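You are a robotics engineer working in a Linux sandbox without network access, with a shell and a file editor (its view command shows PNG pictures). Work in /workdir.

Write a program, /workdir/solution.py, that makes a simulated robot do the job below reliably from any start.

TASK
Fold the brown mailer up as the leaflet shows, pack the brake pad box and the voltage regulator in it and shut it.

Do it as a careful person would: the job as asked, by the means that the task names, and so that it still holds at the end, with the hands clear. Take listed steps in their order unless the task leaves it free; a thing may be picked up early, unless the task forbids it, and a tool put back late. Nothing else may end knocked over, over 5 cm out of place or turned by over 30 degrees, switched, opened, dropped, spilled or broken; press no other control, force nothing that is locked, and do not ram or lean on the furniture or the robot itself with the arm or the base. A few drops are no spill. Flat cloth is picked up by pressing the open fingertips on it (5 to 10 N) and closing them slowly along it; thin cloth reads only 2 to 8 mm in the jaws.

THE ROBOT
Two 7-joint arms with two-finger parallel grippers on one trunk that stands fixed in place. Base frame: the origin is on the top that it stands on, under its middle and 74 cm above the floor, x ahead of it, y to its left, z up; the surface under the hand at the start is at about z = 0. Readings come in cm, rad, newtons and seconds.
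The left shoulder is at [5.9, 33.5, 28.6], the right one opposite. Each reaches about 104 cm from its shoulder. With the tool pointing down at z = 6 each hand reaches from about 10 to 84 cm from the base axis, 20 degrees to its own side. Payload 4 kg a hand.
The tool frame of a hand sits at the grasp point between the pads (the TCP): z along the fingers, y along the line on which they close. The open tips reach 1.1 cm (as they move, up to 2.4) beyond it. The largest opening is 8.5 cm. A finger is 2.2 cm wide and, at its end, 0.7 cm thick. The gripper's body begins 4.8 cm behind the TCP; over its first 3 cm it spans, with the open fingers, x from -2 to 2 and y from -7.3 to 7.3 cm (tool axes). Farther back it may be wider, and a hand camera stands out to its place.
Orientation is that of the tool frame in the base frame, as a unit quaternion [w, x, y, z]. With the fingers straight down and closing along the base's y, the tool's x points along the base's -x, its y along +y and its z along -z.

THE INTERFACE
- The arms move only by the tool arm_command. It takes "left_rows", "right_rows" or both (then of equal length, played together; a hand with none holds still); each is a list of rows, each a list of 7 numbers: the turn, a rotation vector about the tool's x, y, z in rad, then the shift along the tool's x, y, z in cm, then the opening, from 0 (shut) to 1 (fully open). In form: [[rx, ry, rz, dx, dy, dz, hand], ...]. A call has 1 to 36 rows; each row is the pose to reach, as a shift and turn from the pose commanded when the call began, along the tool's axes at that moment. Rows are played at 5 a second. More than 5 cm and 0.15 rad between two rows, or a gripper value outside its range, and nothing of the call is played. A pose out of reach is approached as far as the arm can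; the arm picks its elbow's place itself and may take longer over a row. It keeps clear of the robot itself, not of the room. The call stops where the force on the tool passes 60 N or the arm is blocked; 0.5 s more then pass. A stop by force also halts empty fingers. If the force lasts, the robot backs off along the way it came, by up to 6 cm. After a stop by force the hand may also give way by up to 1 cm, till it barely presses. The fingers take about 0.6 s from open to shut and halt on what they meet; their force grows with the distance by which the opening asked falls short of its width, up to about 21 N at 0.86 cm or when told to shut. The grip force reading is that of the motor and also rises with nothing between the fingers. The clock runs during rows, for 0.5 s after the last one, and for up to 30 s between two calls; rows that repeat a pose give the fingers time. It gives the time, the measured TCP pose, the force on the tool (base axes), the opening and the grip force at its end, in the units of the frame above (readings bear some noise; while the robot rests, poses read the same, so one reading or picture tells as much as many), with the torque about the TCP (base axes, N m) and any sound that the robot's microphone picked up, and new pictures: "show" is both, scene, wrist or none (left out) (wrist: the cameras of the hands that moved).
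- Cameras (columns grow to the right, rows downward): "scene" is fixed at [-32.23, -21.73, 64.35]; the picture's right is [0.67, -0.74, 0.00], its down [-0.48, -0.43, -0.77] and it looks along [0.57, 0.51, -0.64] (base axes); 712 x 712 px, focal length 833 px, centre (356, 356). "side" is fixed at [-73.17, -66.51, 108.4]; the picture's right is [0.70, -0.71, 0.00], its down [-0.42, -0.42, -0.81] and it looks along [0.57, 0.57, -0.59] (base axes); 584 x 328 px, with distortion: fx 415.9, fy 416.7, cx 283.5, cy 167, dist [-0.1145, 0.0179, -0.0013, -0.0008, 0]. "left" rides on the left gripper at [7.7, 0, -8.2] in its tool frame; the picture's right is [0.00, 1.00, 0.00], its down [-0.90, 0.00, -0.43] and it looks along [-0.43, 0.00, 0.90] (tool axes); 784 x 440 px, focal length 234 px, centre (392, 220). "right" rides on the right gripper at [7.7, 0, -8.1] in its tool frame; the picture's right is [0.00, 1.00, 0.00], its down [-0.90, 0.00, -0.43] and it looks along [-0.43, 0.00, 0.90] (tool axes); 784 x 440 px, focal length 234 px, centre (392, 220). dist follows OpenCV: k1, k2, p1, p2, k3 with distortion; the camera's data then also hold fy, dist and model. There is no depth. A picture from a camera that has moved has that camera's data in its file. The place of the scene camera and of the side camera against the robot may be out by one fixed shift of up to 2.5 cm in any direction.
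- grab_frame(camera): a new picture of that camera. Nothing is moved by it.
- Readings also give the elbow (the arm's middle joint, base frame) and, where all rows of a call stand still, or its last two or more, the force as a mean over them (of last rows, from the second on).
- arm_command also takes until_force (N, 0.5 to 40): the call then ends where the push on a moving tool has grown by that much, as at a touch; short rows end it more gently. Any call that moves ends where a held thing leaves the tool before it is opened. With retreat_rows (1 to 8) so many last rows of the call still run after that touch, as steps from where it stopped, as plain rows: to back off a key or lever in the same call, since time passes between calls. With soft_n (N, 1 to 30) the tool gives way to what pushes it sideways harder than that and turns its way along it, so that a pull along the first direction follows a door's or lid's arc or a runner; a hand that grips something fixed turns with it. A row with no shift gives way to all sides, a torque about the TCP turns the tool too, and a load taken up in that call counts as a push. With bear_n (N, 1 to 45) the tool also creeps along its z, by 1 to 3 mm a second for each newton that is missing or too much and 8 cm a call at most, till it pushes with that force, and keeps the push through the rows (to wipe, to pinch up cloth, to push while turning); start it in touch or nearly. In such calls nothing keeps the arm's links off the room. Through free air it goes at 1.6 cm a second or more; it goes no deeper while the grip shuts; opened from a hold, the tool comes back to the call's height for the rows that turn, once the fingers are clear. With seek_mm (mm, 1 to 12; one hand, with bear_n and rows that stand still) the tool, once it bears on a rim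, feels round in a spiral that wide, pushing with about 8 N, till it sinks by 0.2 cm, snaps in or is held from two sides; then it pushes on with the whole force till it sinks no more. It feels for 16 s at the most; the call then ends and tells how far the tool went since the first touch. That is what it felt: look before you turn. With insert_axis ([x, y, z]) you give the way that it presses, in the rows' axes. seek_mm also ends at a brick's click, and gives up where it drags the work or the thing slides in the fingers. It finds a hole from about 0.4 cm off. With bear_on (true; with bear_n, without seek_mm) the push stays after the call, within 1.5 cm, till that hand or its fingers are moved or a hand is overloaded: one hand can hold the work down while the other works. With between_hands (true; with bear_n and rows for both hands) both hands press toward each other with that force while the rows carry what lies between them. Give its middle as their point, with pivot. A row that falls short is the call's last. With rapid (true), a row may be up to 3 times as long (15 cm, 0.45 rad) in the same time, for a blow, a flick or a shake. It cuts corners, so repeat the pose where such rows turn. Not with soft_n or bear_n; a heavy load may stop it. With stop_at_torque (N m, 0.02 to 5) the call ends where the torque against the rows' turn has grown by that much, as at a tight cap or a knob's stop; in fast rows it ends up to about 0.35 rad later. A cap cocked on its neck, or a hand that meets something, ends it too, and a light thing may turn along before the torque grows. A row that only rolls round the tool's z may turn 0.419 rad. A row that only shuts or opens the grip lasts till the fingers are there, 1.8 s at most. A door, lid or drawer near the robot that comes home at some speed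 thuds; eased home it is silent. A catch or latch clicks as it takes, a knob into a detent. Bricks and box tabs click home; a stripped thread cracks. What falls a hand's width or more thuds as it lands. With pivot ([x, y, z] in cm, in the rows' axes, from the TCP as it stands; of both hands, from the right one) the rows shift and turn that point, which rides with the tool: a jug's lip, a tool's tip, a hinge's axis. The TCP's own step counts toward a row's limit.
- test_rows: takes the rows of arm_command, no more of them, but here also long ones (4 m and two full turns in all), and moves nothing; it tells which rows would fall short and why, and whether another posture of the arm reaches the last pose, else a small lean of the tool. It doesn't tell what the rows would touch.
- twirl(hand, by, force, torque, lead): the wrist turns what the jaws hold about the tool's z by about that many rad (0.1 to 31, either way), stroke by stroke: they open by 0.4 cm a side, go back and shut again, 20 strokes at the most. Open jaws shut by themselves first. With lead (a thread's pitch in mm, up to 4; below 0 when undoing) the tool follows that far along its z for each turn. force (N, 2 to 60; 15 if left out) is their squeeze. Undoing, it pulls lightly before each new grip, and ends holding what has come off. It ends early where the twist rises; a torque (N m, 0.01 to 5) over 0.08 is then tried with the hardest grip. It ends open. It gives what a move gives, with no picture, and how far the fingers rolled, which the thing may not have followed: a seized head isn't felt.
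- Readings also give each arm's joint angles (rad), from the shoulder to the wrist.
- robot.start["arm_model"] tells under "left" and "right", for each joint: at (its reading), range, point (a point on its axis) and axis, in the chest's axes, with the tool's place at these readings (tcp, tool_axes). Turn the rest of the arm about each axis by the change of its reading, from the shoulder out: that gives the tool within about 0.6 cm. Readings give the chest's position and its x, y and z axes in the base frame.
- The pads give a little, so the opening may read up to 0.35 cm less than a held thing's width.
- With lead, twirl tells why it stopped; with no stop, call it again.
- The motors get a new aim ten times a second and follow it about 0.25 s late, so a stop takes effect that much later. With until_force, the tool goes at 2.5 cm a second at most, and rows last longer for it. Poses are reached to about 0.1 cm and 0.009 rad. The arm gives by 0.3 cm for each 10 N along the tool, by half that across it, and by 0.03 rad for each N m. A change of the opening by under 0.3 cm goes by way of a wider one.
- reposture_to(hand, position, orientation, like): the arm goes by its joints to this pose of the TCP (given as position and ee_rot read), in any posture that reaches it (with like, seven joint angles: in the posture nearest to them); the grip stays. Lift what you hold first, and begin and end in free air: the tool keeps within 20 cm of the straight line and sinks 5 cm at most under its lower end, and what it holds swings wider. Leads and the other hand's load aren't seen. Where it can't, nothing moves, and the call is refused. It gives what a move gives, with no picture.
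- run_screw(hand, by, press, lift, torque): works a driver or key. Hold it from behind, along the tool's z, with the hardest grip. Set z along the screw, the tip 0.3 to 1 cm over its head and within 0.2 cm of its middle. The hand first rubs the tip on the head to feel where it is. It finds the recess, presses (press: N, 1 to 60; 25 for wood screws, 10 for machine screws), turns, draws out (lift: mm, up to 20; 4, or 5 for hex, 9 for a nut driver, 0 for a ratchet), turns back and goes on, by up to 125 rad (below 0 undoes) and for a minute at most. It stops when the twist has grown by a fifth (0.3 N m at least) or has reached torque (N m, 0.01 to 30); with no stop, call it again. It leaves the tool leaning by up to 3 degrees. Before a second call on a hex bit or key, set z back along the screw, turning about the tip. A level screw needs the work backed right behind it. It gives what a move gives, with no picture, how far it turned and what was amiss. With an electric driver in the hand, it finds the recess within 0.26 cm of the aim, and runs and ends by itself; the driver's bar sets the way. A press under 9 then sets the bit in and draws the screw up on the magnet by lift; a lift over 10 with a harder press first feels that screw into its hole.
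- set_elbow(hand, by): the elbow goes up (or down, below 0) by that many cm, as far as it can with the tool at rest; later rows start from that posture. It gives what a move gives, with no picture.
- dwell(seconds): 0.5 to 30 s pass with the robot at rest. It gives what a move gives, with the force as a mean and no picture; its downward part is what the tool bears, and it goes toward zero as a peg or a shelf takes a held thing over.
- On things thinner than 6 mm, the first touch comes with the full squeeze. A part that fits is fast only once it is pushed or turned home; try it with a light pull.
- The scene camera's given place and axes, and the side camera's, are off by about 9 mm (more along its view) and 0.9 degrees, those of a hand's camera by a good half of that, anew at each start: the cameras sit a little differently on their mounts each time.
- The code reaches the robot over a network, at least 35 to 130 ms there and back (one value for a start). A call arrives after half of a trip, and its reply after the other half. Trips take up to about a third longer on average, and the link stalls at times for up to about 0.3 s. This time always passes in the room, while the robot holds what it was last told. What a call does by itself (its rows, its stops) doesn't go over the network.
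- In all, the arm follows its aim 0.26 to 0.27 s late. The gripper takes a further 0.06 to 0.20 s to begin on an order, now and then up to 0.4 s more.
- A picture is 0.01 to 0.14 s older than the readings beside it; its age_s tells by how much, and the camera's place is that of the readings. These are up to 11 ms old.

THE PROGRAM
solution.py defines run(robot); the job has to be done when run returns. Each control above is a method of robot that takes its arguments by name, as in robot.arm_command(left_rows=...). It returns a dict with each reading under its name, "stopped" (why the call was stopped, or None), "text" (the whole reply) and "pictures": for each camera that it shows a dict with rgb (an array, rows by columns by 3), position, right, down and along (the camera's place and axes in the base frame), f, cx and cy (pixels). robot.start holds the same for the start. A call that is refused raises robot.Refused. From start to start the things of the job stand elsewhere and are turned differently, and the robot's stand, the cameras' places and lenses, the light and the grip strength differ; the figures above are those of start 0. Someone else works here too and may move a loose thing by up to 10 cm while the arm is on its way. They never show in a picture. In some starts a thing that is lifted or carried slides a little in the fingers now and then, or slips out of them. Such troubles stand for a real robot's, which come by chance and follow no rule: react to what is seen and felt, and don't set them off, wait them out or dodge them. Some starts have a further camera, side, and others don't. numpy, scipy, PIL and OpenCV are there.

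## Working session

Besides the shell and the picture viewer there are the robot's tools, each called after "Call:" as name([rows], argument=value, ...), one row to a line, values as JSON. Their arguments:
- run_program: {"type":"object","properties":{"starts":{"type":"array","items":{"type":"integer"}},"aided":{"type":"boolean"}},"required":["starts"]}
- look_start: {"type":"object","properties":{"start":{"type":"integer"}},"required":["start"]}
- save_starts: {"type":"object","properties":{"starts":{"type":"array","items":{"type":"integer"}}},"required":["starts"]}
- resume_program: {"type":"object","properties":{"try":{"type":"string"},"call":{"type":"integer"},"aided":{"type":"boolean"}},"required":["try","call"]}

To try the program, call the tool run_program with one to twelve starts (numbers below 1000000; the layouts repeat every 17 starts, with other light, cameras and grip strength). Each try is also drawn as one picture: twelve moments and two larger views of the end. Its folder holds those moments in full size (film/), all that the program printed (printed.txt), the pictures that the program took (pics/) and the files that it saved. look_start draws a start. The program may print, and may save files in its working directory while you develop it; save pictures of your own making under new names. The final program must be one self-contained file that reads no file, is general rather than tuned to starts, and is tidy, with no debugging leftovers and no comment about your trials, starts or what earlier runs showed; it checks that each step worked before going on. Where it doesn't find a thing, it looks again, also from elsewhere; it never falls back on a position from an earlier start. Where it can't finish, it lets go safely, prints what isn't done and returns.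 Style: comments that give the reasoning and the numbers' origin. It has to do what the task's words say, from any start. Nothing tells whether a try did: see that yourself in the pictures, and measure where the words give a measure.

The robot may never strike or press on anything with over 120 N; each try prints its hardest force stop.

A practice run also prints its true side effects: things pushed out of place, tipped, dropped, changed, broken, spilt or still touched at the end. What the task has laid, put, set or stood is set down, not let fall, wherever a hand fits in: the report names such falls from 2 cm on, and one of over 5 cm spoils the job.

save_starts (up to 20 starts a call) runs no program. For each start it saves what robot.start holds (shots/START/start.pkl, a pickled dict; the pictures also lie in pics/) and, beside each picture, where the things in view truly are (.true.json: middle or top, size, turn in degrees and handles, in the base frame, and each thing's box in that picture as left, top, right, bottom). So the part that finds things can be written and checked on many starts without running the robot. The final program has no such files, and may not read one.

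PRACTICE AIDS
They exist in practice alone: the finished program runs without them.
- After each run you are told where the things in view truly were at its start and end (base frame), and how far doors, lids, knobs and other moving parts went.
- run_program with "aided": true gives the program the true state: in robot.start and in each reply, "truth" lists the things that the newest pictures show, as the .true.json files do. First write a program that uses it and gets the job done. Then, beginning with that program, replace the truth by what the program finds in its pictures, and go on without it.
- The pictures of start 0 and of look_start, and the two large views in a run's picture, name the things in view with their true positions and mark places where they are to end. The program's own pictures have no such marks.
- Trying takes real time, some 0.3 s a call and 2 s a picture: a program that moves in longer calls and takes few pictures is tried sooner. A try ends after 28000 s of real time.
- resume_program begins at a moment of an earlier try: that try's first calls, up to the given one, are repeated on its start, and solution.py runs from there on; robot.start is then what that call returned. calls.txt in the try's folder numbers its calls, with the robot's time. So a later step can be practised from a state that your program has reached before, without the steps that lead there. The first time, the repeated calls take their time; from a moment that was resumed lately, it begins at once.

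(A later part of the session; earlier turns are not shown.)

Call:
resume_program(try="057_start33", call=280, aided=true)

```text
start 33: the program ran to its end; ended at 1021 s after 89 calls; force stops 0; side effects: none; picture: runs/058_start33/film.png
truly, at the start (base frame, cm): brown mailer middle [8.2, 15.8, 0.2], turned -76.0 degrees; brake pad box middle [27.3, -1.5, 0.9], turned 12.0 degrees; brown mailer inside top [8.6, 15.9, 0.3], turned -76.0 degrees; voltage regulator middle [22.3, 37.2, 0.9], turned -36.0 degrees; mailer leaflet middle [48.5, 21.8, 13.3], turned -87.0 degrees; brown mailer right lid wing middle [26.6, 10.1, 0.2], turned to 0.0 degrees (shut 90.0, open 0.0); red plug middle [23.2, -11.4, 0.7], turned -90.0 degrees; brown mailer right back ear middle [18.7, 7.4, 0.2], turned to 0.0 degrees (shut 90.0, open 0.0); brown mailer tuck flap middle [31.7, 21.7, 0.2], turned to -0.0 degrees (shut 90.0, open 0.0); brown mailer lid middle [24.1, 19.8, 0.2], turned to -0.0 degrees (shut 90.0, open 0.0); red plug middle [23.2, -16.6, 0.7], turned -90.0 degrees; brown mailer right inner wall middle [12.8, -2.5, 0.2], turned to -0.0 degrees (shut 90.0, open 0.0); brown mailer right wall top middle [12.0, 0.8, 0.2], turned to -0.0 degrees (shut 90.0, open 0.0); blue plug middle [23.2, -19.9, 0.7], turned -90.0 degrees; brown mailer back wall middle [16.3, 17.8, 0.2], turned to -0.0 degrees (shut 90.0, open 0.0); brown mailer right outer wall middle [11.1, 4.2, 0.2], turned to -0.0 degrees (shut 90.0, open 0.0)
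truly, at the end (base frame, cm): brown mailer middle [30.2, 17.9, 0.2], turned -95.0 degrees; brake pad box middle [35.3, -22.5, 0.9], turned 180.0 degrees; brown mailer inside top [30.6, 17.9, 0.3], turned -95.0 degrees; voltage regulator middle [36.1, -12.6, 0.9], turned 0.0 degrees; brown mailer right lid wing middle [37.9, 7.1, 10.7], turned to -1.0 degrees (shut 90.0, open 0.0); brown mailer left lid wing middle [39.7, 27.1, 10.7], turned to 0.1 degrees (shut 90.0, open 0.0); brown mailer right wall top middle [29.0, 5.0, 5.3], turned to 39.7 degrees (shut 90.0, open 0.0); brown mailer right inner wall middle [29.3, 7.8, 6.8], turned to 67.8 degrees (shut 90.0, open 0.0); brown mailer tuck flap middle [42.6, 16.8, 17.5], turned to 2.6 degrees (shut 90.0, open 0.0); red plug middle [23.2, -11.4, 0.7], turned -90.0 degrees; red plug middle [23.2, -16.6, 0.7], turned -90.0 degrees; brown mailer left inner wall middle [32.0, 36.7, 0.2], turned to -0.0 degrees (shut 90.0, open 0.0); blue plug middle [23.2, -19.9, 0.7], turned -90.0 degrees; brown mailer right outer wall middle [29.2, 7.0, 2.6], turned to 49.2 degrees (shut 90.0, open 0.0); brown mailer right back ear middle [32.8, 9.2, 3.5], turned to 90.9 degrees (shut 90.0, open 0.0); brown mailer lid middle [38.8, 17.1, 10.7], turned to -21.3 degrees (shut 90.0, open 0.0)
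truly, parts that move: brown mailer right lid wing turns from 90 (shut) to 0 (open) degrees: 0 at the start, -1.3 to 0.2 on the way, -1 at the end; brown mailer right back ear turns from 90 (shut) to 0 (open) degrees: 0 at the start, -53.3 to 172 on the way, 90.9 at the end; brown mailer tuck flap turns from 90 (shut) to 0 (open) degrees: -0 at the start, -26.7 to 74.5 on the way, 2.6 at the end; brown mailer lid turns from 90 (shut) to 0 (open) degrees: -0 at the start, -47.3 to 10.4 on the way, -21.3 at the end; brown mailer right inner wall turns from 90 (shut) to 0 (open) degrees: -0 at the start, -0 to 113.7 on the way, 67.8 at the end; brown mailer right wall top turns from 90 (shut) to 0 (open) degrees: -0 at the start, -0 to 72.7 on the way, 39.7 at the end; brown mailer back wall turns from 90 (shut) to 0 (open) degrees: -0 at the start, -0.1 to 156.7 on the way, 81.2 at the end; brown mailer right outer wall turns from 90 (shut) to 0 (open) degrees: -0 at the start, -0 to 93.5 on the way, 49.2 at the end
Trying to roll over the right side wall: the right side wall's tab did not click home
Trying to roll over the right side wall: the fingers have missed the card
Trying to roll over the right side wall: the fingers have missed the card
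Not done: roll over the right side wall; pack the brake pad box; pack the voltage regulator; shut the lid
```

```bash
cd /workdir/dev && ls && wc -l core.py sight.py paths.py places.py steps.py dbg.py && cat B && cat x2.py
```

```text
B
L
LS
V
VL
bak
bak53
bak57
core.py
core_v1.py
dbg.py
dbg_v1.py
dv.py
e1.py
e2.py
e3.py
e4.py
ed.py
lay.py
lib0.py
m1.py
m2.py
mock.py
paths.py
places.py
poses.npy
sight.py
steps.py
steps_v1.py
steps_v2.py
t1.py
t10.py
t11.py
t12.py
t2.py
t3.py
t4.py
t5.py
t6.py
t7.py
t8.py
t9.py
vt.py
x1.py
x2.py
   364 core.py
   337 sight.py
   209 paths.py
   145 places.py
   717 steps.py
   140 dbg.py
  1912 total
#!/usr/bin/env python3
# B [o] [from=RUN:CALL] [upto=text] : build ../solution.py with the development hooks
import sys,glob,base64,py_compile
d='/workdir/dev/'; s=''.join(open(d+f+'.py').read() for f in ('core','sight','paths','places','steps','dbg'))
for a in sys.argv[1:]:
    if a=='o': s+='OVERRIDE=True\n'
    elif a.startswith('upto='): s+=f'UPTO={a[5:]!r}\n'
    elif a.startswith('from='):
        r,c=a[5:].split(':'); s+=f"FROM={base64.b64encode(__import__('zlib').compress(open(f'/workdir/runs/{r}/step{int(c):04d}.pkl','rb').read()))!r}\n"
    else: s+=open(d+a).read()
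open('/workdir/solution.py','w').write(s); py_compile.compile('/workdir/solution.py',doraise=True)
TRIES=3
```

```bash
cd /workdir/dev && cat core.py
```

```text
import re
from collections import namedtuple
from contextlib import suppress
from dataclasses import dataclass, replace
from functools import partial
from itertools import pairwise, product

import cv2
import numpy as np
from scipy import ndimage
from scipy.spatial.distance import cdist
from scipy.spatial.transform import Rotation as Rot

HANDS = ("left", "right")
OTHER = {"left": "right", "right": "left"}
EX, EY, EZ = np.eye(3)
rad = np.radians


def vec(*v):
    return np.array(v, float)


def unit(v):
    return np.asarray(v, float) / np.linalg.norm(v)


def turn(axis, degrees):
    return Rot.from_rotvec(np.asarray(axis, float) * rad(degrees)).as_matrix()


def rotvec(R):
    return Rot.from_matrix(R).as_rotvec()


def sin(degrees):
    return np.sin(rad(degrees))


def cos(degrees):
    return np.cos(rad(degrees))


def down(camera_side):
    """Tool axes with the fingers straight down and the hand camera on the given side."""
    x = unit(camera_side)
    return np.column_stack([x, np.cross(-EZ, x), -EZ])


OPEN = 8.5
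FINGER = 1.1
WRIST = 31
GIVE = 0.055
CRUISE = 24
REST = {"left": vec(34, 48, 32), "right": vec(33, -10, 32)}


def tip_length(gap):
    return np.sqrt(5.715 ** 2 - (gap / 2 - 0.62) ** 2) - 3.29


class Pose:
    def __init__(self, p, R, gap):
        self.p, self.R, self.gap = np.asarray(p, float), R, gap

    def moved(self, shift=0, gap=None):
        return Pose(self.p + shift, self.R, self.gap if gap is None else gap)

    def distance(self, other):
        return np.linalg.norm(self.p - other.p) + 5 * np.linalg.norm(self.R - other.R)

    def back(self, by):
        """Drawn back along the fingers."""
        return self.moved(-by * self.R[:, 2])

    def lifted(self, height=CRUISE):
        return self.moved(EZ * max(0, height - self.p[2]))


def tip_at(point, R, gap, offset=(0, 0, 0)):
    """Pose that has the point `offset` from the middle between the fingertips at `point`."""
    return Pose(np.asarray(point, float) - offset - R[:, 2] * tip_length(gap), R, gap)


class Place:
    def __init__(self, x, y, yaw):
        self.x, self.y, self.yaw = x, y, yaw
        self.o, self.R = vec(x, y, 0), turn(EZ, yaw)

    def __call__(self, a):
        if isinstance(a, Pose):
            return Pose(self.o + self.R @ a.p, self.R @ a.R, a.gap)
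        if isinstance(a, (list, tuple)):
            return [self(b) for b in a]
        return self.o + np.asarray(a, float) @ self.R.T

    def local(self, a):
        if isinstance(a, Pose):
            return Pose(self.R.T @ (a.p - self.o), self.R.T @ a.R, a.gap)
        return (np.asarray(a, float) - self.o) @ self.R

    def distance(self, other):
        """A degree counts as 0.2 cm, its arc at the mailer's corners."""
        return np.linalg.norm(self.o - other.o) + 0.2 * abs(self.yaw - other.yaw)

    def towards(self, other, share):
        return Place(*(self.o + share * (other.o - self.o))[:2], self.yaw + share * (other.yaw - self.yaw))


def between(start, poses, step=4.0, twist=0.14):
    out = []
    for end in poses:
        v = rotvec(start.R.T @ end.R)
        n = int(np.ceil(max(1, np.linalg.norm(end.p - start.p) / step, np.linalg.norm(v) / twist,
                            abs(end.gap - start.gap) / min(2.5, 2 * step))))
        for t in np.arange(1, n + 1) / n:
            out.append(Pose(start.p + t * (end.p - start.p), start.R @ Rot.from_rotvec(t * v).as_matrix(),
                            start.gap + t * (end.gap - start.gap)))
        start = end
    return out


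class Arm:
    def __init__(self, model, chest):
        self.at, self.limits = np.array(model["at"]), np.array(model["range"])
        self.points = np.array(model["point"]) + chest
        self.axes = np.array([unit(a) for a in model["axis"]])
        self.tcp = np.array(model["tcp"]) + chest
        self.tool = Rot.from_matrix(np.array(model["tool_axes"]).T).as_matrix()
        self.K = np.array([np.cross(np.eye(3), a) for a in self.axes])

    def reach(self, poses, shifts=np.zeros((1, 3))):
        """For each of the shifts, how far the wrist stays within 24.5 to 73 cm of the shoulder, the elbow's range."""
        spans = cdist(self.points[1] - shifts, np.reshape([pose.back(WRIST).p for pose in poses], (-1, 3)))
        return np.minimum(spans - 24.5, 73 - spans).min(1, initial=20)

    def forward(self, q):
        """q: (n, 7)"""
        n = len(q)
        R, t = np.tile(np.eye(3), (n, 1, 1)), np.zeros((n, 3))
        points, axes = np.empty((n, 7, 3)), np.empty((n, 7, 3))
        for j, K in enumerate(self.K):
            points[:, j], axes[:, j] = R @ self.points[j] + t, R @ self.axes[j]
            a = (q[:, j] - self.at[j])[:, None, None]
            R = R @ (np.eye(3) + np.sin(a) * K + (1 - np.cos(a)) * (K @ K))
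            t = points[:, j] - R @ self.points[j]
        return R @ self.tcp + t, R @ self.tool, points, axes

    def solve(self, q, p, R, rounds):
        lo, hi = self.limits.T
        for _ in range(rounds):
            at, axes_now, points, axes = self.forward(q)
            miss = np.hstack([(p - at) / 30, rotvec(R @ axes_now.transpose(0, 2, 1))])
            J = np.concatenate([np.cross(axes, at[:, None] - points) / 30, axes], 2).transpose(0, 2, 1)
            inverse = J.transpose(0, 2, 1) @ np.linalg.inv(J @ J.transpose(0, 2, 1) + 1e-4 * np.eye(6))
            wish = 0.3 * (np.maximum(0, lo + 0.4 - q) - np.maximum(0, q - hi + 0.4))
            wish[:, 2] -= 0.05 * q[:, 2]
            dq = (inverse @ (miss[..., None] - J @ wish[..., None]))[..., 0] + wish
            q = np.clip(q + dq / np.maximum(1, np.abs(dq).max(1, keepdims=True) / 0.4), lo, hi)
        return q, np.linalg.norm(miss, axis=1)

    def postures(self, poses, q=None):
        """Joint paths along the poses, from `q` or several windings of the wrist, with their room to the limits."""
        path = [poses[0]] + between(poses[0], poses[1:], 3.0, 0.15)
        if q is None:
            w = path[0].back(WRIST).p - self.points[1]
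            q1 = np.arctan2(w[1], w[0]) * self.axes[0, 2]
            q = [[q1, 0.5, 0, 1.9, a, b, c] for a in (-1.8, 0, 1.8) for b in (-0.7, 0.7) for c in (-2.2, 0, 2.2)]
            q, miss = self.solve(np.array(q), path[0].p, path[0].R, 40)
        track, room = [], np.full(len(q), 1.0)
        for pose in path:
            q, miss = self.solve(q, pose.p, pose.R, 4)
            gap = np.minimum(q - self.limits[:, 0], self.limits[:, 1] - q) * [1, 1, 1, 3, 1, 1, 1]
            room = np.minimum(room, gap.min(1) - 20 * miss)
            track.append(q)
        return np.array(track).transpose(1, 0, 2), room


def chain(a, b, radius, n):
    """Balls (x, y, z, r) along a line."""
    return np.column_stack([np.linspace(a, b, n), np.full(n, radius)])


def hand_balls(pose):
    """The gripper, its cameras and the wrist as balls."""
    half, tip = pose.gap / 2, tip_length(pose.gap)
    knuckle = (5.4 + 0.26 * half, -6 - 0.26 * half)
    quarter = np.vstack([chain((0.7, half + 0.4, tip - 0.4), (0.7, half + 0.8, tip - 3.4), 0.42, 6),
                         chain((0.7, half + 2.3, tip - 4), (0.7, *knuckle), 0.85, 6),
                         chain((1.2, half + 0.8, tip - 4.8), (1.2, 1.3, -7.5), 0.75, 5),
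                         chain((0.7, *knuckle), (0.7, 3.2, -8), 0.85, 3)])
    balls = np.vstack([quarter * [x, y, 1, 1] for x in (1, -1) for y in (1, -1)]
                      + [chain((6, -3, -15.4), (6, 3, -15.4), 2.0, 4), chain((-4, 0, -8.8), (-4, 0, -11.2), 1.6, 3),
                         chain((4, 0, -11.5), (8.6, 0, -9.4), 1.9, 3), chain((0, 0, -11), (0, 0, -27), 3.9, 8),
                         [(0, 0, -WRIST, 4.7)]])
    return np.column_stack([balls[:, :3] @ pose.R.T + pose.p, balls[:, 3]])


# The robot's fixed parts: the arms' two feet, and the mast with its foot and bracket.
TRUNK = np.vstack([chain((6, 33.3, 2), (6, 33.3, 29), 4.7, 12), chain((6, -33.3, 2), (6, -33.3, 29), 4.7, 12),
                   chain((0, 0, 3), (0, 0, 9), 5.5, 3), chain((-8, 0, 14), (3.5, 0, 14), 3.5, 6),
                   chain((-3, 0, 16), (-17, 0, 75), 2.6, 40)])


class Trouble(Exception):
    """A step did not go as planned."""


def require(condition, otherwise):
    if not condition:
        raise Trouble(otherwise)


class Robot:
    """Moves the hands along poses in the base frame; `aim` is the pose that each hand was last told."""

    def __init__(self, robot):
        self.io, self.now = robot, robot.start
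        self.arm = {h: Arm(robot.start["arm_model"][h], robot.start["chest position"]) for h in HANDS}
        self.aim = {h: self.pose(h) for h in HANDS}
        self.rest = REST
        self.clicks = 0

    def pose(self, hand):
        w, x, y, z = self.now[hand + "_ee_rot"]
        return Pose(self.now[hand + "_position"], Rot.from_quat([x, y, z, w]).as_matrix(),
                    float(np.clip(self.now[hand + "_gripper_width"], 0, OPEN)))

    def joints(self, hand):
        return np.array(self.now[hand + "_joint angles"])

    def force(self, hand):
        return np.array(self.now.get(hand + "_mean force", self.now[hand + "_ft_force"]))

    def balls(self, hand):
        """The whole arm as it stands."""
        joints = self.arm[hand].forward(self.joints(hand)[None])[2][0]
        return np.vstack([hand_balls(self.pose(hand)), chain(joints[1], joints[3], 6, 14),
                          chain(joints[3], joints[5], 5, 12)])

    def rows(self, hand, path):
        a = self.aim[hand]
        return [[*map(float, rotvec(a.R.T @ b.R)), *map(float, a.R.T @ (b.p - a.p)),
                 float(np.clip(b.gap / OPEN, 0, 1))] for b in path]

    def play(self, paths, **options):
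        """One call. Gives the number of rows that were begun."""
        self.now = self.io.arm_command(**{h + "_rows": self.rows(h, p) for h, p in paths.items()}, **options)
        self.clicks += "click" in str(self.now.get("heard"))
        stopped = self.now["stopped"]
        row = re.search(r"row (\d+)", stopped or "")
        for hand, path in paths.items():
            begun = min(len(path), int(row.group(1))) if row else len(path)
            got, last = self.pose(hand), path[begun - 1]
            if stopped and "now the measured" in stopped:
                last = got.moved(gap=last.gap)
            elif stopped:
                passed = between(self.aim[hand], path[:begun], 0.03)
                last = min(passed, key=got.distance)
                if np.linalg.norm(last.p - got.p) > 0.3:
                    last = got.moved(gap=last.gap)
            elif "bear_n" in options:
                last = got.moved(gap=last.gap)
            elif np.linalg.norm(last.p - got.p) > 0.25 and np.linalg.norm(self.force(hand)) < 2:
                last = Pose(got.p, last.R, last.gap)
            self.aim[hand] = last
        return begun

    def move_both(self, goals, step=4.0, twist=0.14, holding=False, **options):
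        """Each hand goes through its poses. False if a touch that was asked for ended the move."""
        paths = {h: between(self.aim[h], g, step, twist) for h, g in goals.items()}
        while True:
            n = min(36, max(map(len, paths.values())))
            begun = self.play({h: (p + p[-1:] * n)[:n] for h, p in paths.items()}, **options)
            stopped = self.now["stopped"] or ""
            if "as was asked" in stopped:
                return False
            # Card that slides between the pads as it folds also reads as a lost hold; that is no trouble.
            if stopped and (holding or "left the tool" not in stopped):
                raise Trouble(stopped)
            for hand, path in paths.items():
                if f"{hand} hand out of reach" in self.now["text"] and self.pose(hand).distance(path[:begun][-1]) > 1.5:
                    self.aim[hand] = self.pose(hand).moved(gap=self.aim[hand].gap)
                    raise Trouble(f"the {hand} arm does not reach its pose")
            done = begun - bool(stopped)
            paths = {h: between(self.aim[h], p[done:]) for h, p in paths.items() if p[done:]}
            if not paths:
                return True

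    def move(self, hand, poses, step=4.0, twist=0.14, **options):
        return self.move_both({hand: poses if isinstance(poses, list) else [poses]}, step, twist, **options)

    def shift(self, hand, by, step=4.0, gap=None, **options):
        return self.move(hand, self.aim[hand].moved(by, gap), step, **options)

    def lift(self, hand, by):
        """Rise from a press. The robot's aim lay below the reading by the arm's give, so it is read anew."""
        for _ in range(4):
            self.shift(hand, by * EZ, 1.0)
            if np.linalg.norm(self.force(hand)) < 2.5:
                break
        self.aim[hand] = Pose(self.pose(hand).p, self.aim[hand].R, self.aim[hand].gap)

    def parked(self, hand, a):
        """Poses at the hand's resting place that follow well on `a`: swung round the shoulder, upright or not."""
        was, then = (p - self.arm[hand].points[1] for p in (a.back(WRIST).p, self.rest[hand]))
        swing = turn(EZ, np.degrees(np.arctan2(then[1], then[0]) - np.arctan2(was[1], was[0])))
        upright = Rot.align_vectors([-EZ], [a.R[:, 2]])[0].as_matrix() @ a.R
        return [Pose(self.rest[hand], R, a.gap) for R in (swing @ upright, a.R, swing @ a.R)]

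    def park(self, hand, gap=None):
        a = self.aim[hand]
        if np.linalg.norm(a.p - self.rest[hand]) < 1 and gap in (None, a.gap):
            return
        require(np.linalg.norm(self.aim[OTHER[hand]].p - self.rest[hand]) > 18, "the other hand is in the way")
        ways = [[a.lifted(z), home] for z in (CRUISE, 14) for home in self.parked(hand, a)]
        up, home = max(ways, key=lambda way: min(0.03, self.arm[hand].postures([a] + way, self.joints(hand)[None])[1][0]))
        try:
            self.move(hand, [up, home.moved(gap=gap)])
        except Trouble:
            # The other arm may be in the way upward, or a joint at its end. Above the mailer's walls the straight
            # way will do, or else a swing of the whole arm.
            if self.now["stopped"] or self.pose(hand).p[2] < 9:
                raise
            try:
                self.move(hand, home)
            except Trouble:
                require(self.pose(hand).p[2] > 14 and self.take_posture(hand, [home]), f"the {hand} arm is stuck")
            self.shift(hand, 0, gap=gap)

    def ways(self, hand, poses):
        """Ways from the resting place through the poses, the best first: (room to the limits, home, joints there)."""
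        found = []
        for home in self.parked(hand, poses[0]):
            track, room = self.arm[hand].postures([home] + poses)
            cost = (-np.minimum(room, 0.35) + 0.01 * np.abs(track[:, 0] - self.joints(hand)).sum(1)
                    + 0.01 * np.abs(np.diff(track, axis=1)).sum((1, 2)) + 0.1 * np.abs(track[:, :, 2]).max(1))
            best = np.argmin(cost)
            found.append((cost[best], room[best], home, track[best, 0]))
        return [way[1:] for way in sorted(found, key=lambda way: way[0])]

    def take_posture(self, hand, poses):
        """Swing to the resting place, into a posture that goes on through the poses. False if that is refused."""
        for _, home, joints in self.ways(hand, poses):
            x, y, z, w = Rot.from_matrix(home.R).as_quat()
            with suppress(self.io.Refused):
                self.now = self.io.reposture_to(hand=hand, position=home.p.tolist(), orientation=[w, x, y, z],
                                                like=joints.tolist())
                self.aim[hand] = (self.pose(hand) if self.now["stopped"] else home).moved(gap=self.aim[hand].gap)
                return True
        return False

    def travel(self, hand, poses):
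        """Go through free air to the first of the poses, in a posture that reaches them all."""
        first, over = poses[0], poses[0].lifted()
        self.park(hand, first.gap)
        self.take_posture(hand, [over] + poses)
        try:
            self.move(hand, [over, first])
        except Trouble:
            # Just short of its goal the hand may meet the other arm, which leaves more room lower down.
            if self.now["stopped"] or self.pose(hand).distance(over) > 6:
                raise
            self.move(hand, [self.aim[hand].moved((first.p - over.p) / 2), first])
```

```bash
cd /workdir/dev && sed -n 1,370p steps.py
```

```text
# ---------------------------------------------------------------------------------------------------------------
# The job.

TRIES = 4
# A shut lid is at 90 degrees; one whose tuck flap has missed the mailer springs back to about 50.
SHUT = 72
# The angles to which the creases spring back. The ears are bent outward as they scrape past the side flaps.
BACK_STANDING = {"back wall": 82, "lid": -19, "tuck": 4, "left back ear": -29, "right back ear": -29}
FRONT_STANDING = {"front wall": 90, "left front ear": -40, "right front ear": -40}
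SIDE_CREASES, SIDE_SPRUNG = ("outer wall", "wall top", "inner wall"), (52, 45, 60)
# The angles within which they lie if the hand loses the lid while raising it.
HALF_BENT = {"back wall": (0, 100), "lid": (-25, 20), "tuck": (-10, 70)}


@dataclass
class Item:
    name: str
    width: float
    matcher: object
    side: int            # its half of the mailer
    place: Place = None  # where it was last seen
    spot: Place = None   # where it waits while the mailer is folded
    hand: str = None     # the hand that packs it


class Job:
    def __init__(self, robot):
        self.bot = Robot(robot)
        self.items = [Item("brake pad box", 4.8, brake_box_match, 1), Item("voltage regulator", 4.4, regulator_match, -1)]
        self.site = None
        self.cameras = {}
        self.state = {}          # the mailer's x, y and yaw, and the angle of each crease
        self.places = {}         # where the mailer lies for each stage
        self.dodge = 0           # 1 where the back wall has to be folded right in front of the left arm
        self.holds = {}          # hand: the pose in which it holds the mailer down
        self.loads = {}          # hand: the way back to where it took up its item
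        self.clicks_before = {}  # hand: the count of clicks when it began its side wall

    @property
    def box(self):
        return Place(self.state["x"], self.state["y"], self.state["yaw"])

    def expect(self, place, angles=()):
        self.state.update(angles, x=place.x, y=place.y, yaw=place.yaw)

    # Looking and planning.

    def view(self, camera):
        picture = self.bot.io.grab_frame(camera=camera)["pictures"][camera]
        return View(picture, self.cameras[camera], np.vstack([TRUNK, *map(self.bot.balls, HANDS)]))

    def views_from(self, hand, stations):
        """Pictures from above, at stations given as (x, y, the camera's side)."""
        poses = [Pose([x, y, 20], down(side), OPEN) for x, y, side in stations]
        self.bot.travel(hand, poses)
        views = []
        for pose in poses:
            self.bot.move(hand, [pose, pose])
            views.append(self.view(hand))
        self.bot.park(hand)
        return views

    def overview(self):
        """The mailer from both sides and from the scene camera."""
        x, y = np.clip(self.box.x, 26, 32), self.box.y
        return (self.views_from("right", [(x - 4, min(y - 17, 22), -EY)])
                + self.views_from("left", [(x + 4, y + 17, EY)]) + [self.view("scene")])

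    def look(self, ranges=(), views=None):
        """Find the mailer anew. `ranges` has the creases that are in doubt, with their least and greatest angles."""
        ranges, views = dict(ranges), views or [self.view(camera) for camera in self.cameras]
        doubt = {**dict.fromkeys(CREASES, 3), **dict.fromkeys(ranges, 10), "x": 2, "y": 2, "yaw": 6}
        seen, quality = fit_outline(views, search_angles(views, self.state, ranges), doubt)
        if quality < 0.7:
            elsewhere = search_angles(views, search_place(views, self.state, (16, 16), 40), ranges)
            seen, quality = max((seen, quality), fit_outline(views, elsewhere, doubt), key=lambda fit: fit[1])
        require(quality > 0.3, "the mailer does not look as it should")
        self.state.update({k: seen[k] for k in ("x", "y", "yaw", *ranges)})

    def survey(self):
        """Find everything. The blank's known outline also tells how each camera sits on its mount."""
        for hand in HANDS:
            self.bot.park(hand, OPEN)
        self.cameras = {"scene": Camera(1.5, 0.02), "left": Camera(0.5, 0.01), "right": Camera(0.5, 0.01)}
        # The rough search keeps to the table before the robot, as the furniture around it is brown too.
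        flat = dict(dict.fromkeys(CREASES, 0.0), x=16, y=30, yaw=0)
        self.state = search_place([self.view(camera) for camera in self.cameras], flat, (14, 36), 60)
        y = self.state["y"]
        near = min(y, 25)
        right = self.views_from("right", [(22, near - 10, -EY), (22, near + 2, EY), (30, near - 28, -EX),
                                          (29, near - 54, -EX)])
        close = right + self.views_from("left", [(31, y + 18, -EX), (31, y + 6, -EY)])
        scene, doubt = self.view("scene"), {"x": 3, "y": 3, "yaw": 10}
        self.state = fit_outline(close, search_place(close, search_place(close, flat, (14, 36), 60), (3, 3), 8), doubt)[0]
        afar = fit_outline([scene], search_place([scene], self.state, (8, 8), 3), doubt)[0]
        scene.camera.error[:3] += scene.axes @ [self.state["x"] - afar["x"], self.state["y"] - afar["y"], 0]
        self.state, quality = fit_outline([scene] + close, self.state, doubt, self.cameras.values())
        require(quality > 0.6, "the flat mailer is not to be seen")
        for item in self.items:
            score, item.place = find_item(close, item.matcher, (28, y), 45)
            require(score > 0.36, f"the {item.name} is not to be seen")
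        stands = [place for score, place in (find_stand(close, y), find_stand(right[-1:], y - 72)) if score > 0.25]
        own = self.box(lying()) + [item.place(ITEM) for item in self.items]
        self.site = Site([scene] + close, stands, own, self.bot.arm)
        self.plan()

    def plan(self):
        """Choose the mailer's place for each stage, and for each item a spot off its track and a hand.

        The places wished for lie midway between the mast and the left arm's foot: close to the robot while the
        blank is long, and farther out once the left wrist has to work over it."""
        best_place = self.site.best_place
        _, place, self.dodge = best_place(Place(28.3, 17.5, 0), [doubling_stage(0), doubling_stage(1)])
        self.bot.rest = {hand: REST[hand] + (place.y - 17.5) * EY for hand in HANDS}
        self.places = {"lifting": best_place(Place(11, 17.5, 0), [lifting_stage(self.dodge)]).place, "doubling": place}
        for name, stage in (("front", FRONT), ("right ears", ear_stage("right")), ("left ears", ear_stage("left")),
                            ("left wall", rolling_stage("left")), ("right wall", rolling_stage("right"))):
            place = self.places[name] = best_place(place, [stage]).place
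        stops = [self.box, best_place(self.box, CATCHING).place, *self.places.values()]
        track = [outline for k, (a, b) in enumerate(pairwise(stops)) for share in np.linspace(0, 1, 6)
                 for outline in a.towards(b, share)(lying() if k < 2 else BACK_UP)]
        self.places["shutting"] = best_place(Place(24.5, 19, 0), [SHUTTING]).place
        # The item that is moved first goes farther, and keeps clear of where the other one still lies.
        for item, other, aside in zip(self.items, self.items[::-1], (39, 29)):
            wishes, plans = {"right": Place(place.x + 6, place.y - aside, 0), "left": item.place}, []
            for item.hand, wish in wishes.items():
                hands, beside = {item.hand, self.fetching_hand(item)}, (other.spot or other.place)(ITEM)
                spot = self.site.item_spot(wish, hands, [beside], track, 45)
                box = best_place(self.places["shutting"], [packing_stage(item.hand, item.side, item.width)])
                plans.append((spot.cost + box.cost, item.hand, spot.place, box.place))
            _, item.hand, item.spot, self.places[item.name] = min(plans)

    def choose(self, hand, routes):
        """The index of the first route that the arm follows well and freely, else of the best."""
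        merits = []
        for poses in routes:
            clear = min(0.15, (self.site.clearance(between(poses[0], poses))[0] - 0.6) / 10)
            merits.append(min(clear, self.bot.ways(hand, poses)[0][0]) if clear > -0.1 else clear - 1)
            if merits[-1] > 0.14:
                break
        return int(np.argmax(merits))

    # The two items.

    def fetching_hand(self, item):
        reaches = self.bot.arm[item.hand].reach([item.place(item_grip(OPEN)).lifted()])[0] > 0.5
        return item.hand if reaches else OTHER[item.hand]

    def spot_item(self, item, hand):
        """Find the item from the hand over it; where that fails, from higher up and from both sides."""
        last = item.place
        for shift in ((0, 0, 0), (0, 0, 11), (0, 8, 0), (0, -16, 0)):
            if any(shift):
                self.bot.move(hand, [self.bot.aim[hand].moved(vec(*shift))] * 3)
            score, place = find_item([self.view(hand)], item.matcher, last.o, 20 if any(shift) else 12)
            if score > (0.25 if np.linalg.norm(place.o - last.o) < 3 else 0.42):
                item.place = place
                return
        item.place = None
        raise Trouble(f"the {item.name} is not where it was")

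    def search_item(self, item):
        """Look over the whole table for an item that has been lost from sight."""
        middle = self.places["front"]
        y = middle.y
        views = (self.views_from("right", [(24, y - 36, -EY), (24, y - 19, -EY)])
                 + self.views_from("left", [(32, y + 19, EY), (31, y + 30, -EX)]))
        score, place = find_item(views, item.matcher, middle.o, 50)
        require(score > 0.42, f"the {item.name} is not to be seen")
        item.place = place

    def pick(self, item, hand, onward, leans):
        """Take the item so that it can be carried along one of the routes `onward(lean)`. Gives that route."""
        def route(grip, rest):
            low = item.place(grip)
            return [low.moved(9 * EZ, OPEN), low, low.lifted(rest[0].p[2]), *rest, rest[-1].lifted(14)]

        bot, blocked = self.bot, False
        for _ in range(6):
            options = [(item_grip(item.width + 1.8, flip, lean), rest) for lean in leans for flip in (0, 180)
                       for rest in onward(lean)]
            # A half turn is left out, as the wrist might take it either way round.
            options = [(grip, rest) for grip, rest in options if item.place(grip).R[:, 1] @ rest[0].R[:, 1] > -0.85]
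            grip, rest = options[self.choose(hand, [route(*option) for option in options])]
            bot.travel(hand, route(grip, rest))
            last = item.place
            self.spot_item(item, hand)
            if np.linalg.norm(item.place.o - last.o) > 2 or abs(sin(item.place.yaw - last.yaw)) > 0.25:
                blocked = False
                continue
            if blocked or self.site.clearance([item.place(grip)])[0] < 0.3:
                self.draw_out(item, hand)
                blocked = False
                continue
            low = item.place(Place(0, 0, 180 * (cos(item.place.yaw - last.yaw) < 0))(grip))
            bot.move(hand, [low.moved(7 * EZ)] * 3)
            bot.move(hand, low, 0.5, until_force=5)
            blocked = bot.aim[hand].p[2] > low.p[2] + 0.4
            if not blocked:
                bot.move(hand, [bot.aim[hand].moved(gap=0)] * 4, 1.5)
                if abs(bot.pose(hand).gap - item.width) < 0.4:
                    self.loads[hand] = [bot.aim[hand].lifted(rest[0].p[2]), bot.aim[hand]]
                    return rest
            self.let_go(hand, min(OPEN, item.width + 2.5))
        raise Trouble(f"the {item.name} could not be gripped")

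    def draw_out(self, item, hand):
        """With a fingertip on its top, draw an item away from what leaves the open hand no room."""
        view = self.view(hand)
        seen = [find_item([view], other.matcher, item.place.o, 8) for other in self.items if other is not item]
        beside = [place(ITEM) for score, place in seen if score > 0.42]
        free = self.site.item_spot(item.place, [hand], beside).place
        way_out = unit(free.towards(self.places["front"], 0.02).o - item.place.o)
        tops = [tip_at(item.place.o + ITEM_HEIGHT * EZ, down(turn(EZ, a) @ way_out), 0) for a in (0, 45, -45, 90, -90)]
        routes = [[top.moved(5 * EZ), top, top.moved(4.5 * way_out)] for top in tops]
        route = routes[self.choose(hand, routes)]
        self.bot.travel(hand, route)
        self.bear(hand, route[1], 8)
        self.drag(hand, route[2:], 8)
        item.place = Place(*route[2].p[:2], item.place.yaw)

    def set_down(self, hand, route):
        bot, goal = self.bot, route[-1]
        bot.move(hand, [bot.aim[hand].lifted(route[0].p[2]), *route[:-1], goal.moved(1.2 * EZ)], 2.5, holding=True)
        bot.move(hand, goal.moved(-0.9 * EZ), 0.2, until_force=4)
        require(abs(bot.aim[hand].p[2] - goal.p[2]) < 0.8, "the table is not felt under the load")
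        del self.loads[hand]
        self.let_go(hand, bot.pose(hand).gap + 2)

    def set_aside(self, item, height=3):
        """Bring an item to its spot, carrying it low in case it slips."""
        def onward(lean):
            goals = (item.spot(item_grip(0, flip, lean)) for flip in (0, 180))
            return [[goal.moved(height * EZ), goal] for goal in goals]

        if item.place is None:
            self.search_item(item)
        if item.place.distance(item.spot) < 1:
            return
        hand = self.fetching_hand(item)
        if hand == "left":
            self.bot.travel("right", [Pose(self.bot.rest["right"] + vec(-3, -25, 2), down(-EX), OPEN)])
        self.set_down(hand, self.pick(item, hand, onward, (0, 14, -14, 28, -28, 40)))
        item.place = item.spot
        self.bot.park("right")

    def pack(self, item):
        def onward(_):
            # The way in is from the side, past the open lid.
            return [self.box([inside.moved(vec(-1, 23 * SIDE[hand], 9)), inside.moved(9 * EZ), inside])]

        bot, hand, inside = self.bot, item.hand, packing_pose(item.side, item.width)
        self.release()
        if item.place is None:
            self.search_item(item)
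        if self.packed(item):
            return
        self.slide_to(self.places[item.name])
        if np.linalg.norm(item.place.o - item.spot.o) > 12:
            self.set_aside(item, 9)
        route = self.pick(item, hand, onward, [0])
        seat = self.seat(item, 0)
        bot.move(hand, [self.loads[hand][0], route[0]], 2.5, holding=True)
        self.loads[hand].insert(0, route[0])
        bot.move(hand, [route[1]] * 3, 2.5, holding=True)
        self.look()
        # Between the fingers an item is seen up to 1 cm off, so within that only a change tells of a slip.
        slip = self.seat(item, seat) - seat * (abs(seat) < 1)
        goal = self.box(inside.moved(-slip * EX))
        bot.move(hand, [goal.moved(8 * EZ)] * 3, holding=True)
        bot.move(hand, goal, 0.5, until_force=4, holding=True)
        require(bot.aim[hand].p[2] < goal.p[2] + ITEM_HEIGHT + 0.8, f"the {item.name} does not go in")
        goal = bot.aim[hand]
        loose = goal.moved(item.side * 0.4 * goal.R[:, 1], item.width + 1.2)
        del self.loads[hand]
        bot.move(hand, [goal.moved(gap=item.width - 0.5), loose, loose, loose, loose.back(9)], 1)
        item.place = Place(*self.box(vec(0.3, item.side * 3.6, 0))[:2], self.box.yaw)
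        bot.move(hand, [loose.back(12).moved(2 * EX, OPEN)] * 3)
        self.spot_item(item, hand)
        bot.park(hand)
        require(self.packed(item), f"the {item.name} is not in the mailer")

    def packed(self, item):
        return all(abs(self.box.local(item.place.o)[:2]) < [HALF_X - 1, HALF_Y - 1])

    def seat(self, item, otherwise):
        """How far the held item sits off the middle of the fingers, along its length."""
        view = self.view(item.hand).relative(self.bot.pose(item.hand), item_grip(0))
        score, place = find_item([view], item.matcher, (0, 0), 1)
        return place.x if score > 0.2 and abs(place.y) < 0.6 and abs(place.x) < 3 else otherwise

    # Holding and moving the mailer.

    def approach(self, hand, poses, ranges=()):
        """Go to the first of the poses, which are in the mailer's frame, and see that the mailer is still there."""
        for _ in range(3):
            before = self.box
            self.bot.travel(hand, before(poses))
            self.look(ranges)
            for other, pose in self.holds.items():
                require(self.box(pose).distance(self.bot.pose(other)) < 2.5, "the mailer has moved under the hand")
            if np.linalg.norm(self.box(poses[0]).p - before(poses[0]).p) < 2.5:
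                self.bot.move(hand, self.box(poses[0]))
                return
        raise Trouble("the mailer does not stay in its place")

    def bear(self, hand, pose, force):
        """Come down to the pose and keep pressing there."""
        bot = self.bot
        bot.move(hand, pose.moved(0.4 * EZ), 0.5, until_force=6)
        require(bot.aim[hand].p[2] < pose.p[2] + 1.2, "something is in the way of the hand")
        bot.move(hand, [pose.moved(0.3 * EZ)] * 8, bear_n=force, bear_on=True, insert_axis=(pose.R.T @ -EZ).tolist())
        require(np.linalg.norm(bot.force(hand)) > force / 2, "the hand finds nothing to press on")

    def hold(self, hand, pose, force, later=()):
        if hand not in self.holds or self.holds[hand].distance(pose) > 0:
            self.release()
            self.approach(hand, [pose.moved(8 * EZ), pose, *map(self.box.local, later)])
            self.holds[hand] = pose
            self.bear(hand, self.box(pose), force)

    def release(self):
        for hand in self.holds:
            self.bot.lift(hand, 2)
            self.bot.park(hand)
        self.holds = {}

    def drag(self, hand, path, force):
        """The pads grip better than the table, so what the hand presses on goes with it."""
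        self.bot.move(hand, path, 0.5, 0.03, bear_n=force, insert_axis=(path[0].R.T @ -EZ).tolist())
        self.bot.lift(hand, 2)
        self.bot.park(hand)

    def pinch(self, hand, pose):
        """Shut the fingers on one layer of card."""
        bot = self.bot
        bot.move(hand, [pose.moved(gap=bot.aim[hand].gap), pose.moved(gap=0.8)] + [pose.moved(gap=0)] * 3, 0.8)
        require(bot.pose(hand).gap > 0.4 * CARD, "the fingers have missed the card")

    def let_go(self, hand, gap=4.0, back=3):
        loose = self.bot.aim[hand].moved(gap=gap)
        self.bot.move(hand, [loose, loose, loose, loose.back(back)], 1.5)
        self.bot.park(hand)

    def drag_to(self, goal, pose):
        """Move the mailer, while it has no wall to take it by, with the right hand pressing at `pose`."""
        # The arm's give keeps it some 0.7 cm short of the aim.
        path = [self.box.towards(goal, t)(pose) for t in np.linspace(0, 1 + 0.7 / goal.distance(self.box), 8)]
        self.approach("right", [pose.moved(8 * EZ), *map(self.box.local, path)])
        self.bear("right", self.box(pose), 12)
        self.drag("right", path[1:], 12)
        self.expect(goal)
        self.look()

    def lay_out(self):
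        """Bring the flat blank to where both hands can get at its far end. Gives the hold that suits that place."""
        for _ in range(4):
            _, goal, k = self.site.best_place(self.box, CATCHING, swing=20)
            if goal.distance(self.box) < 0.5:
                return LID_HOLDS[k]
            self.drag_to(goal, LID_HOLDS[k])
        raise Trouble("the blank does not come clear of the leaflet")

    def slide_to(self, goal):
        """Bring the mailer to a place by its front wall, held as near its middle as the right hand reaches."""
        grip = wall_grip(np.clip(28 - max(goal.y, self.box.y), -5.5, -2.3))
        for _ in range(4):
            off = goal.local(self.box.o)
```

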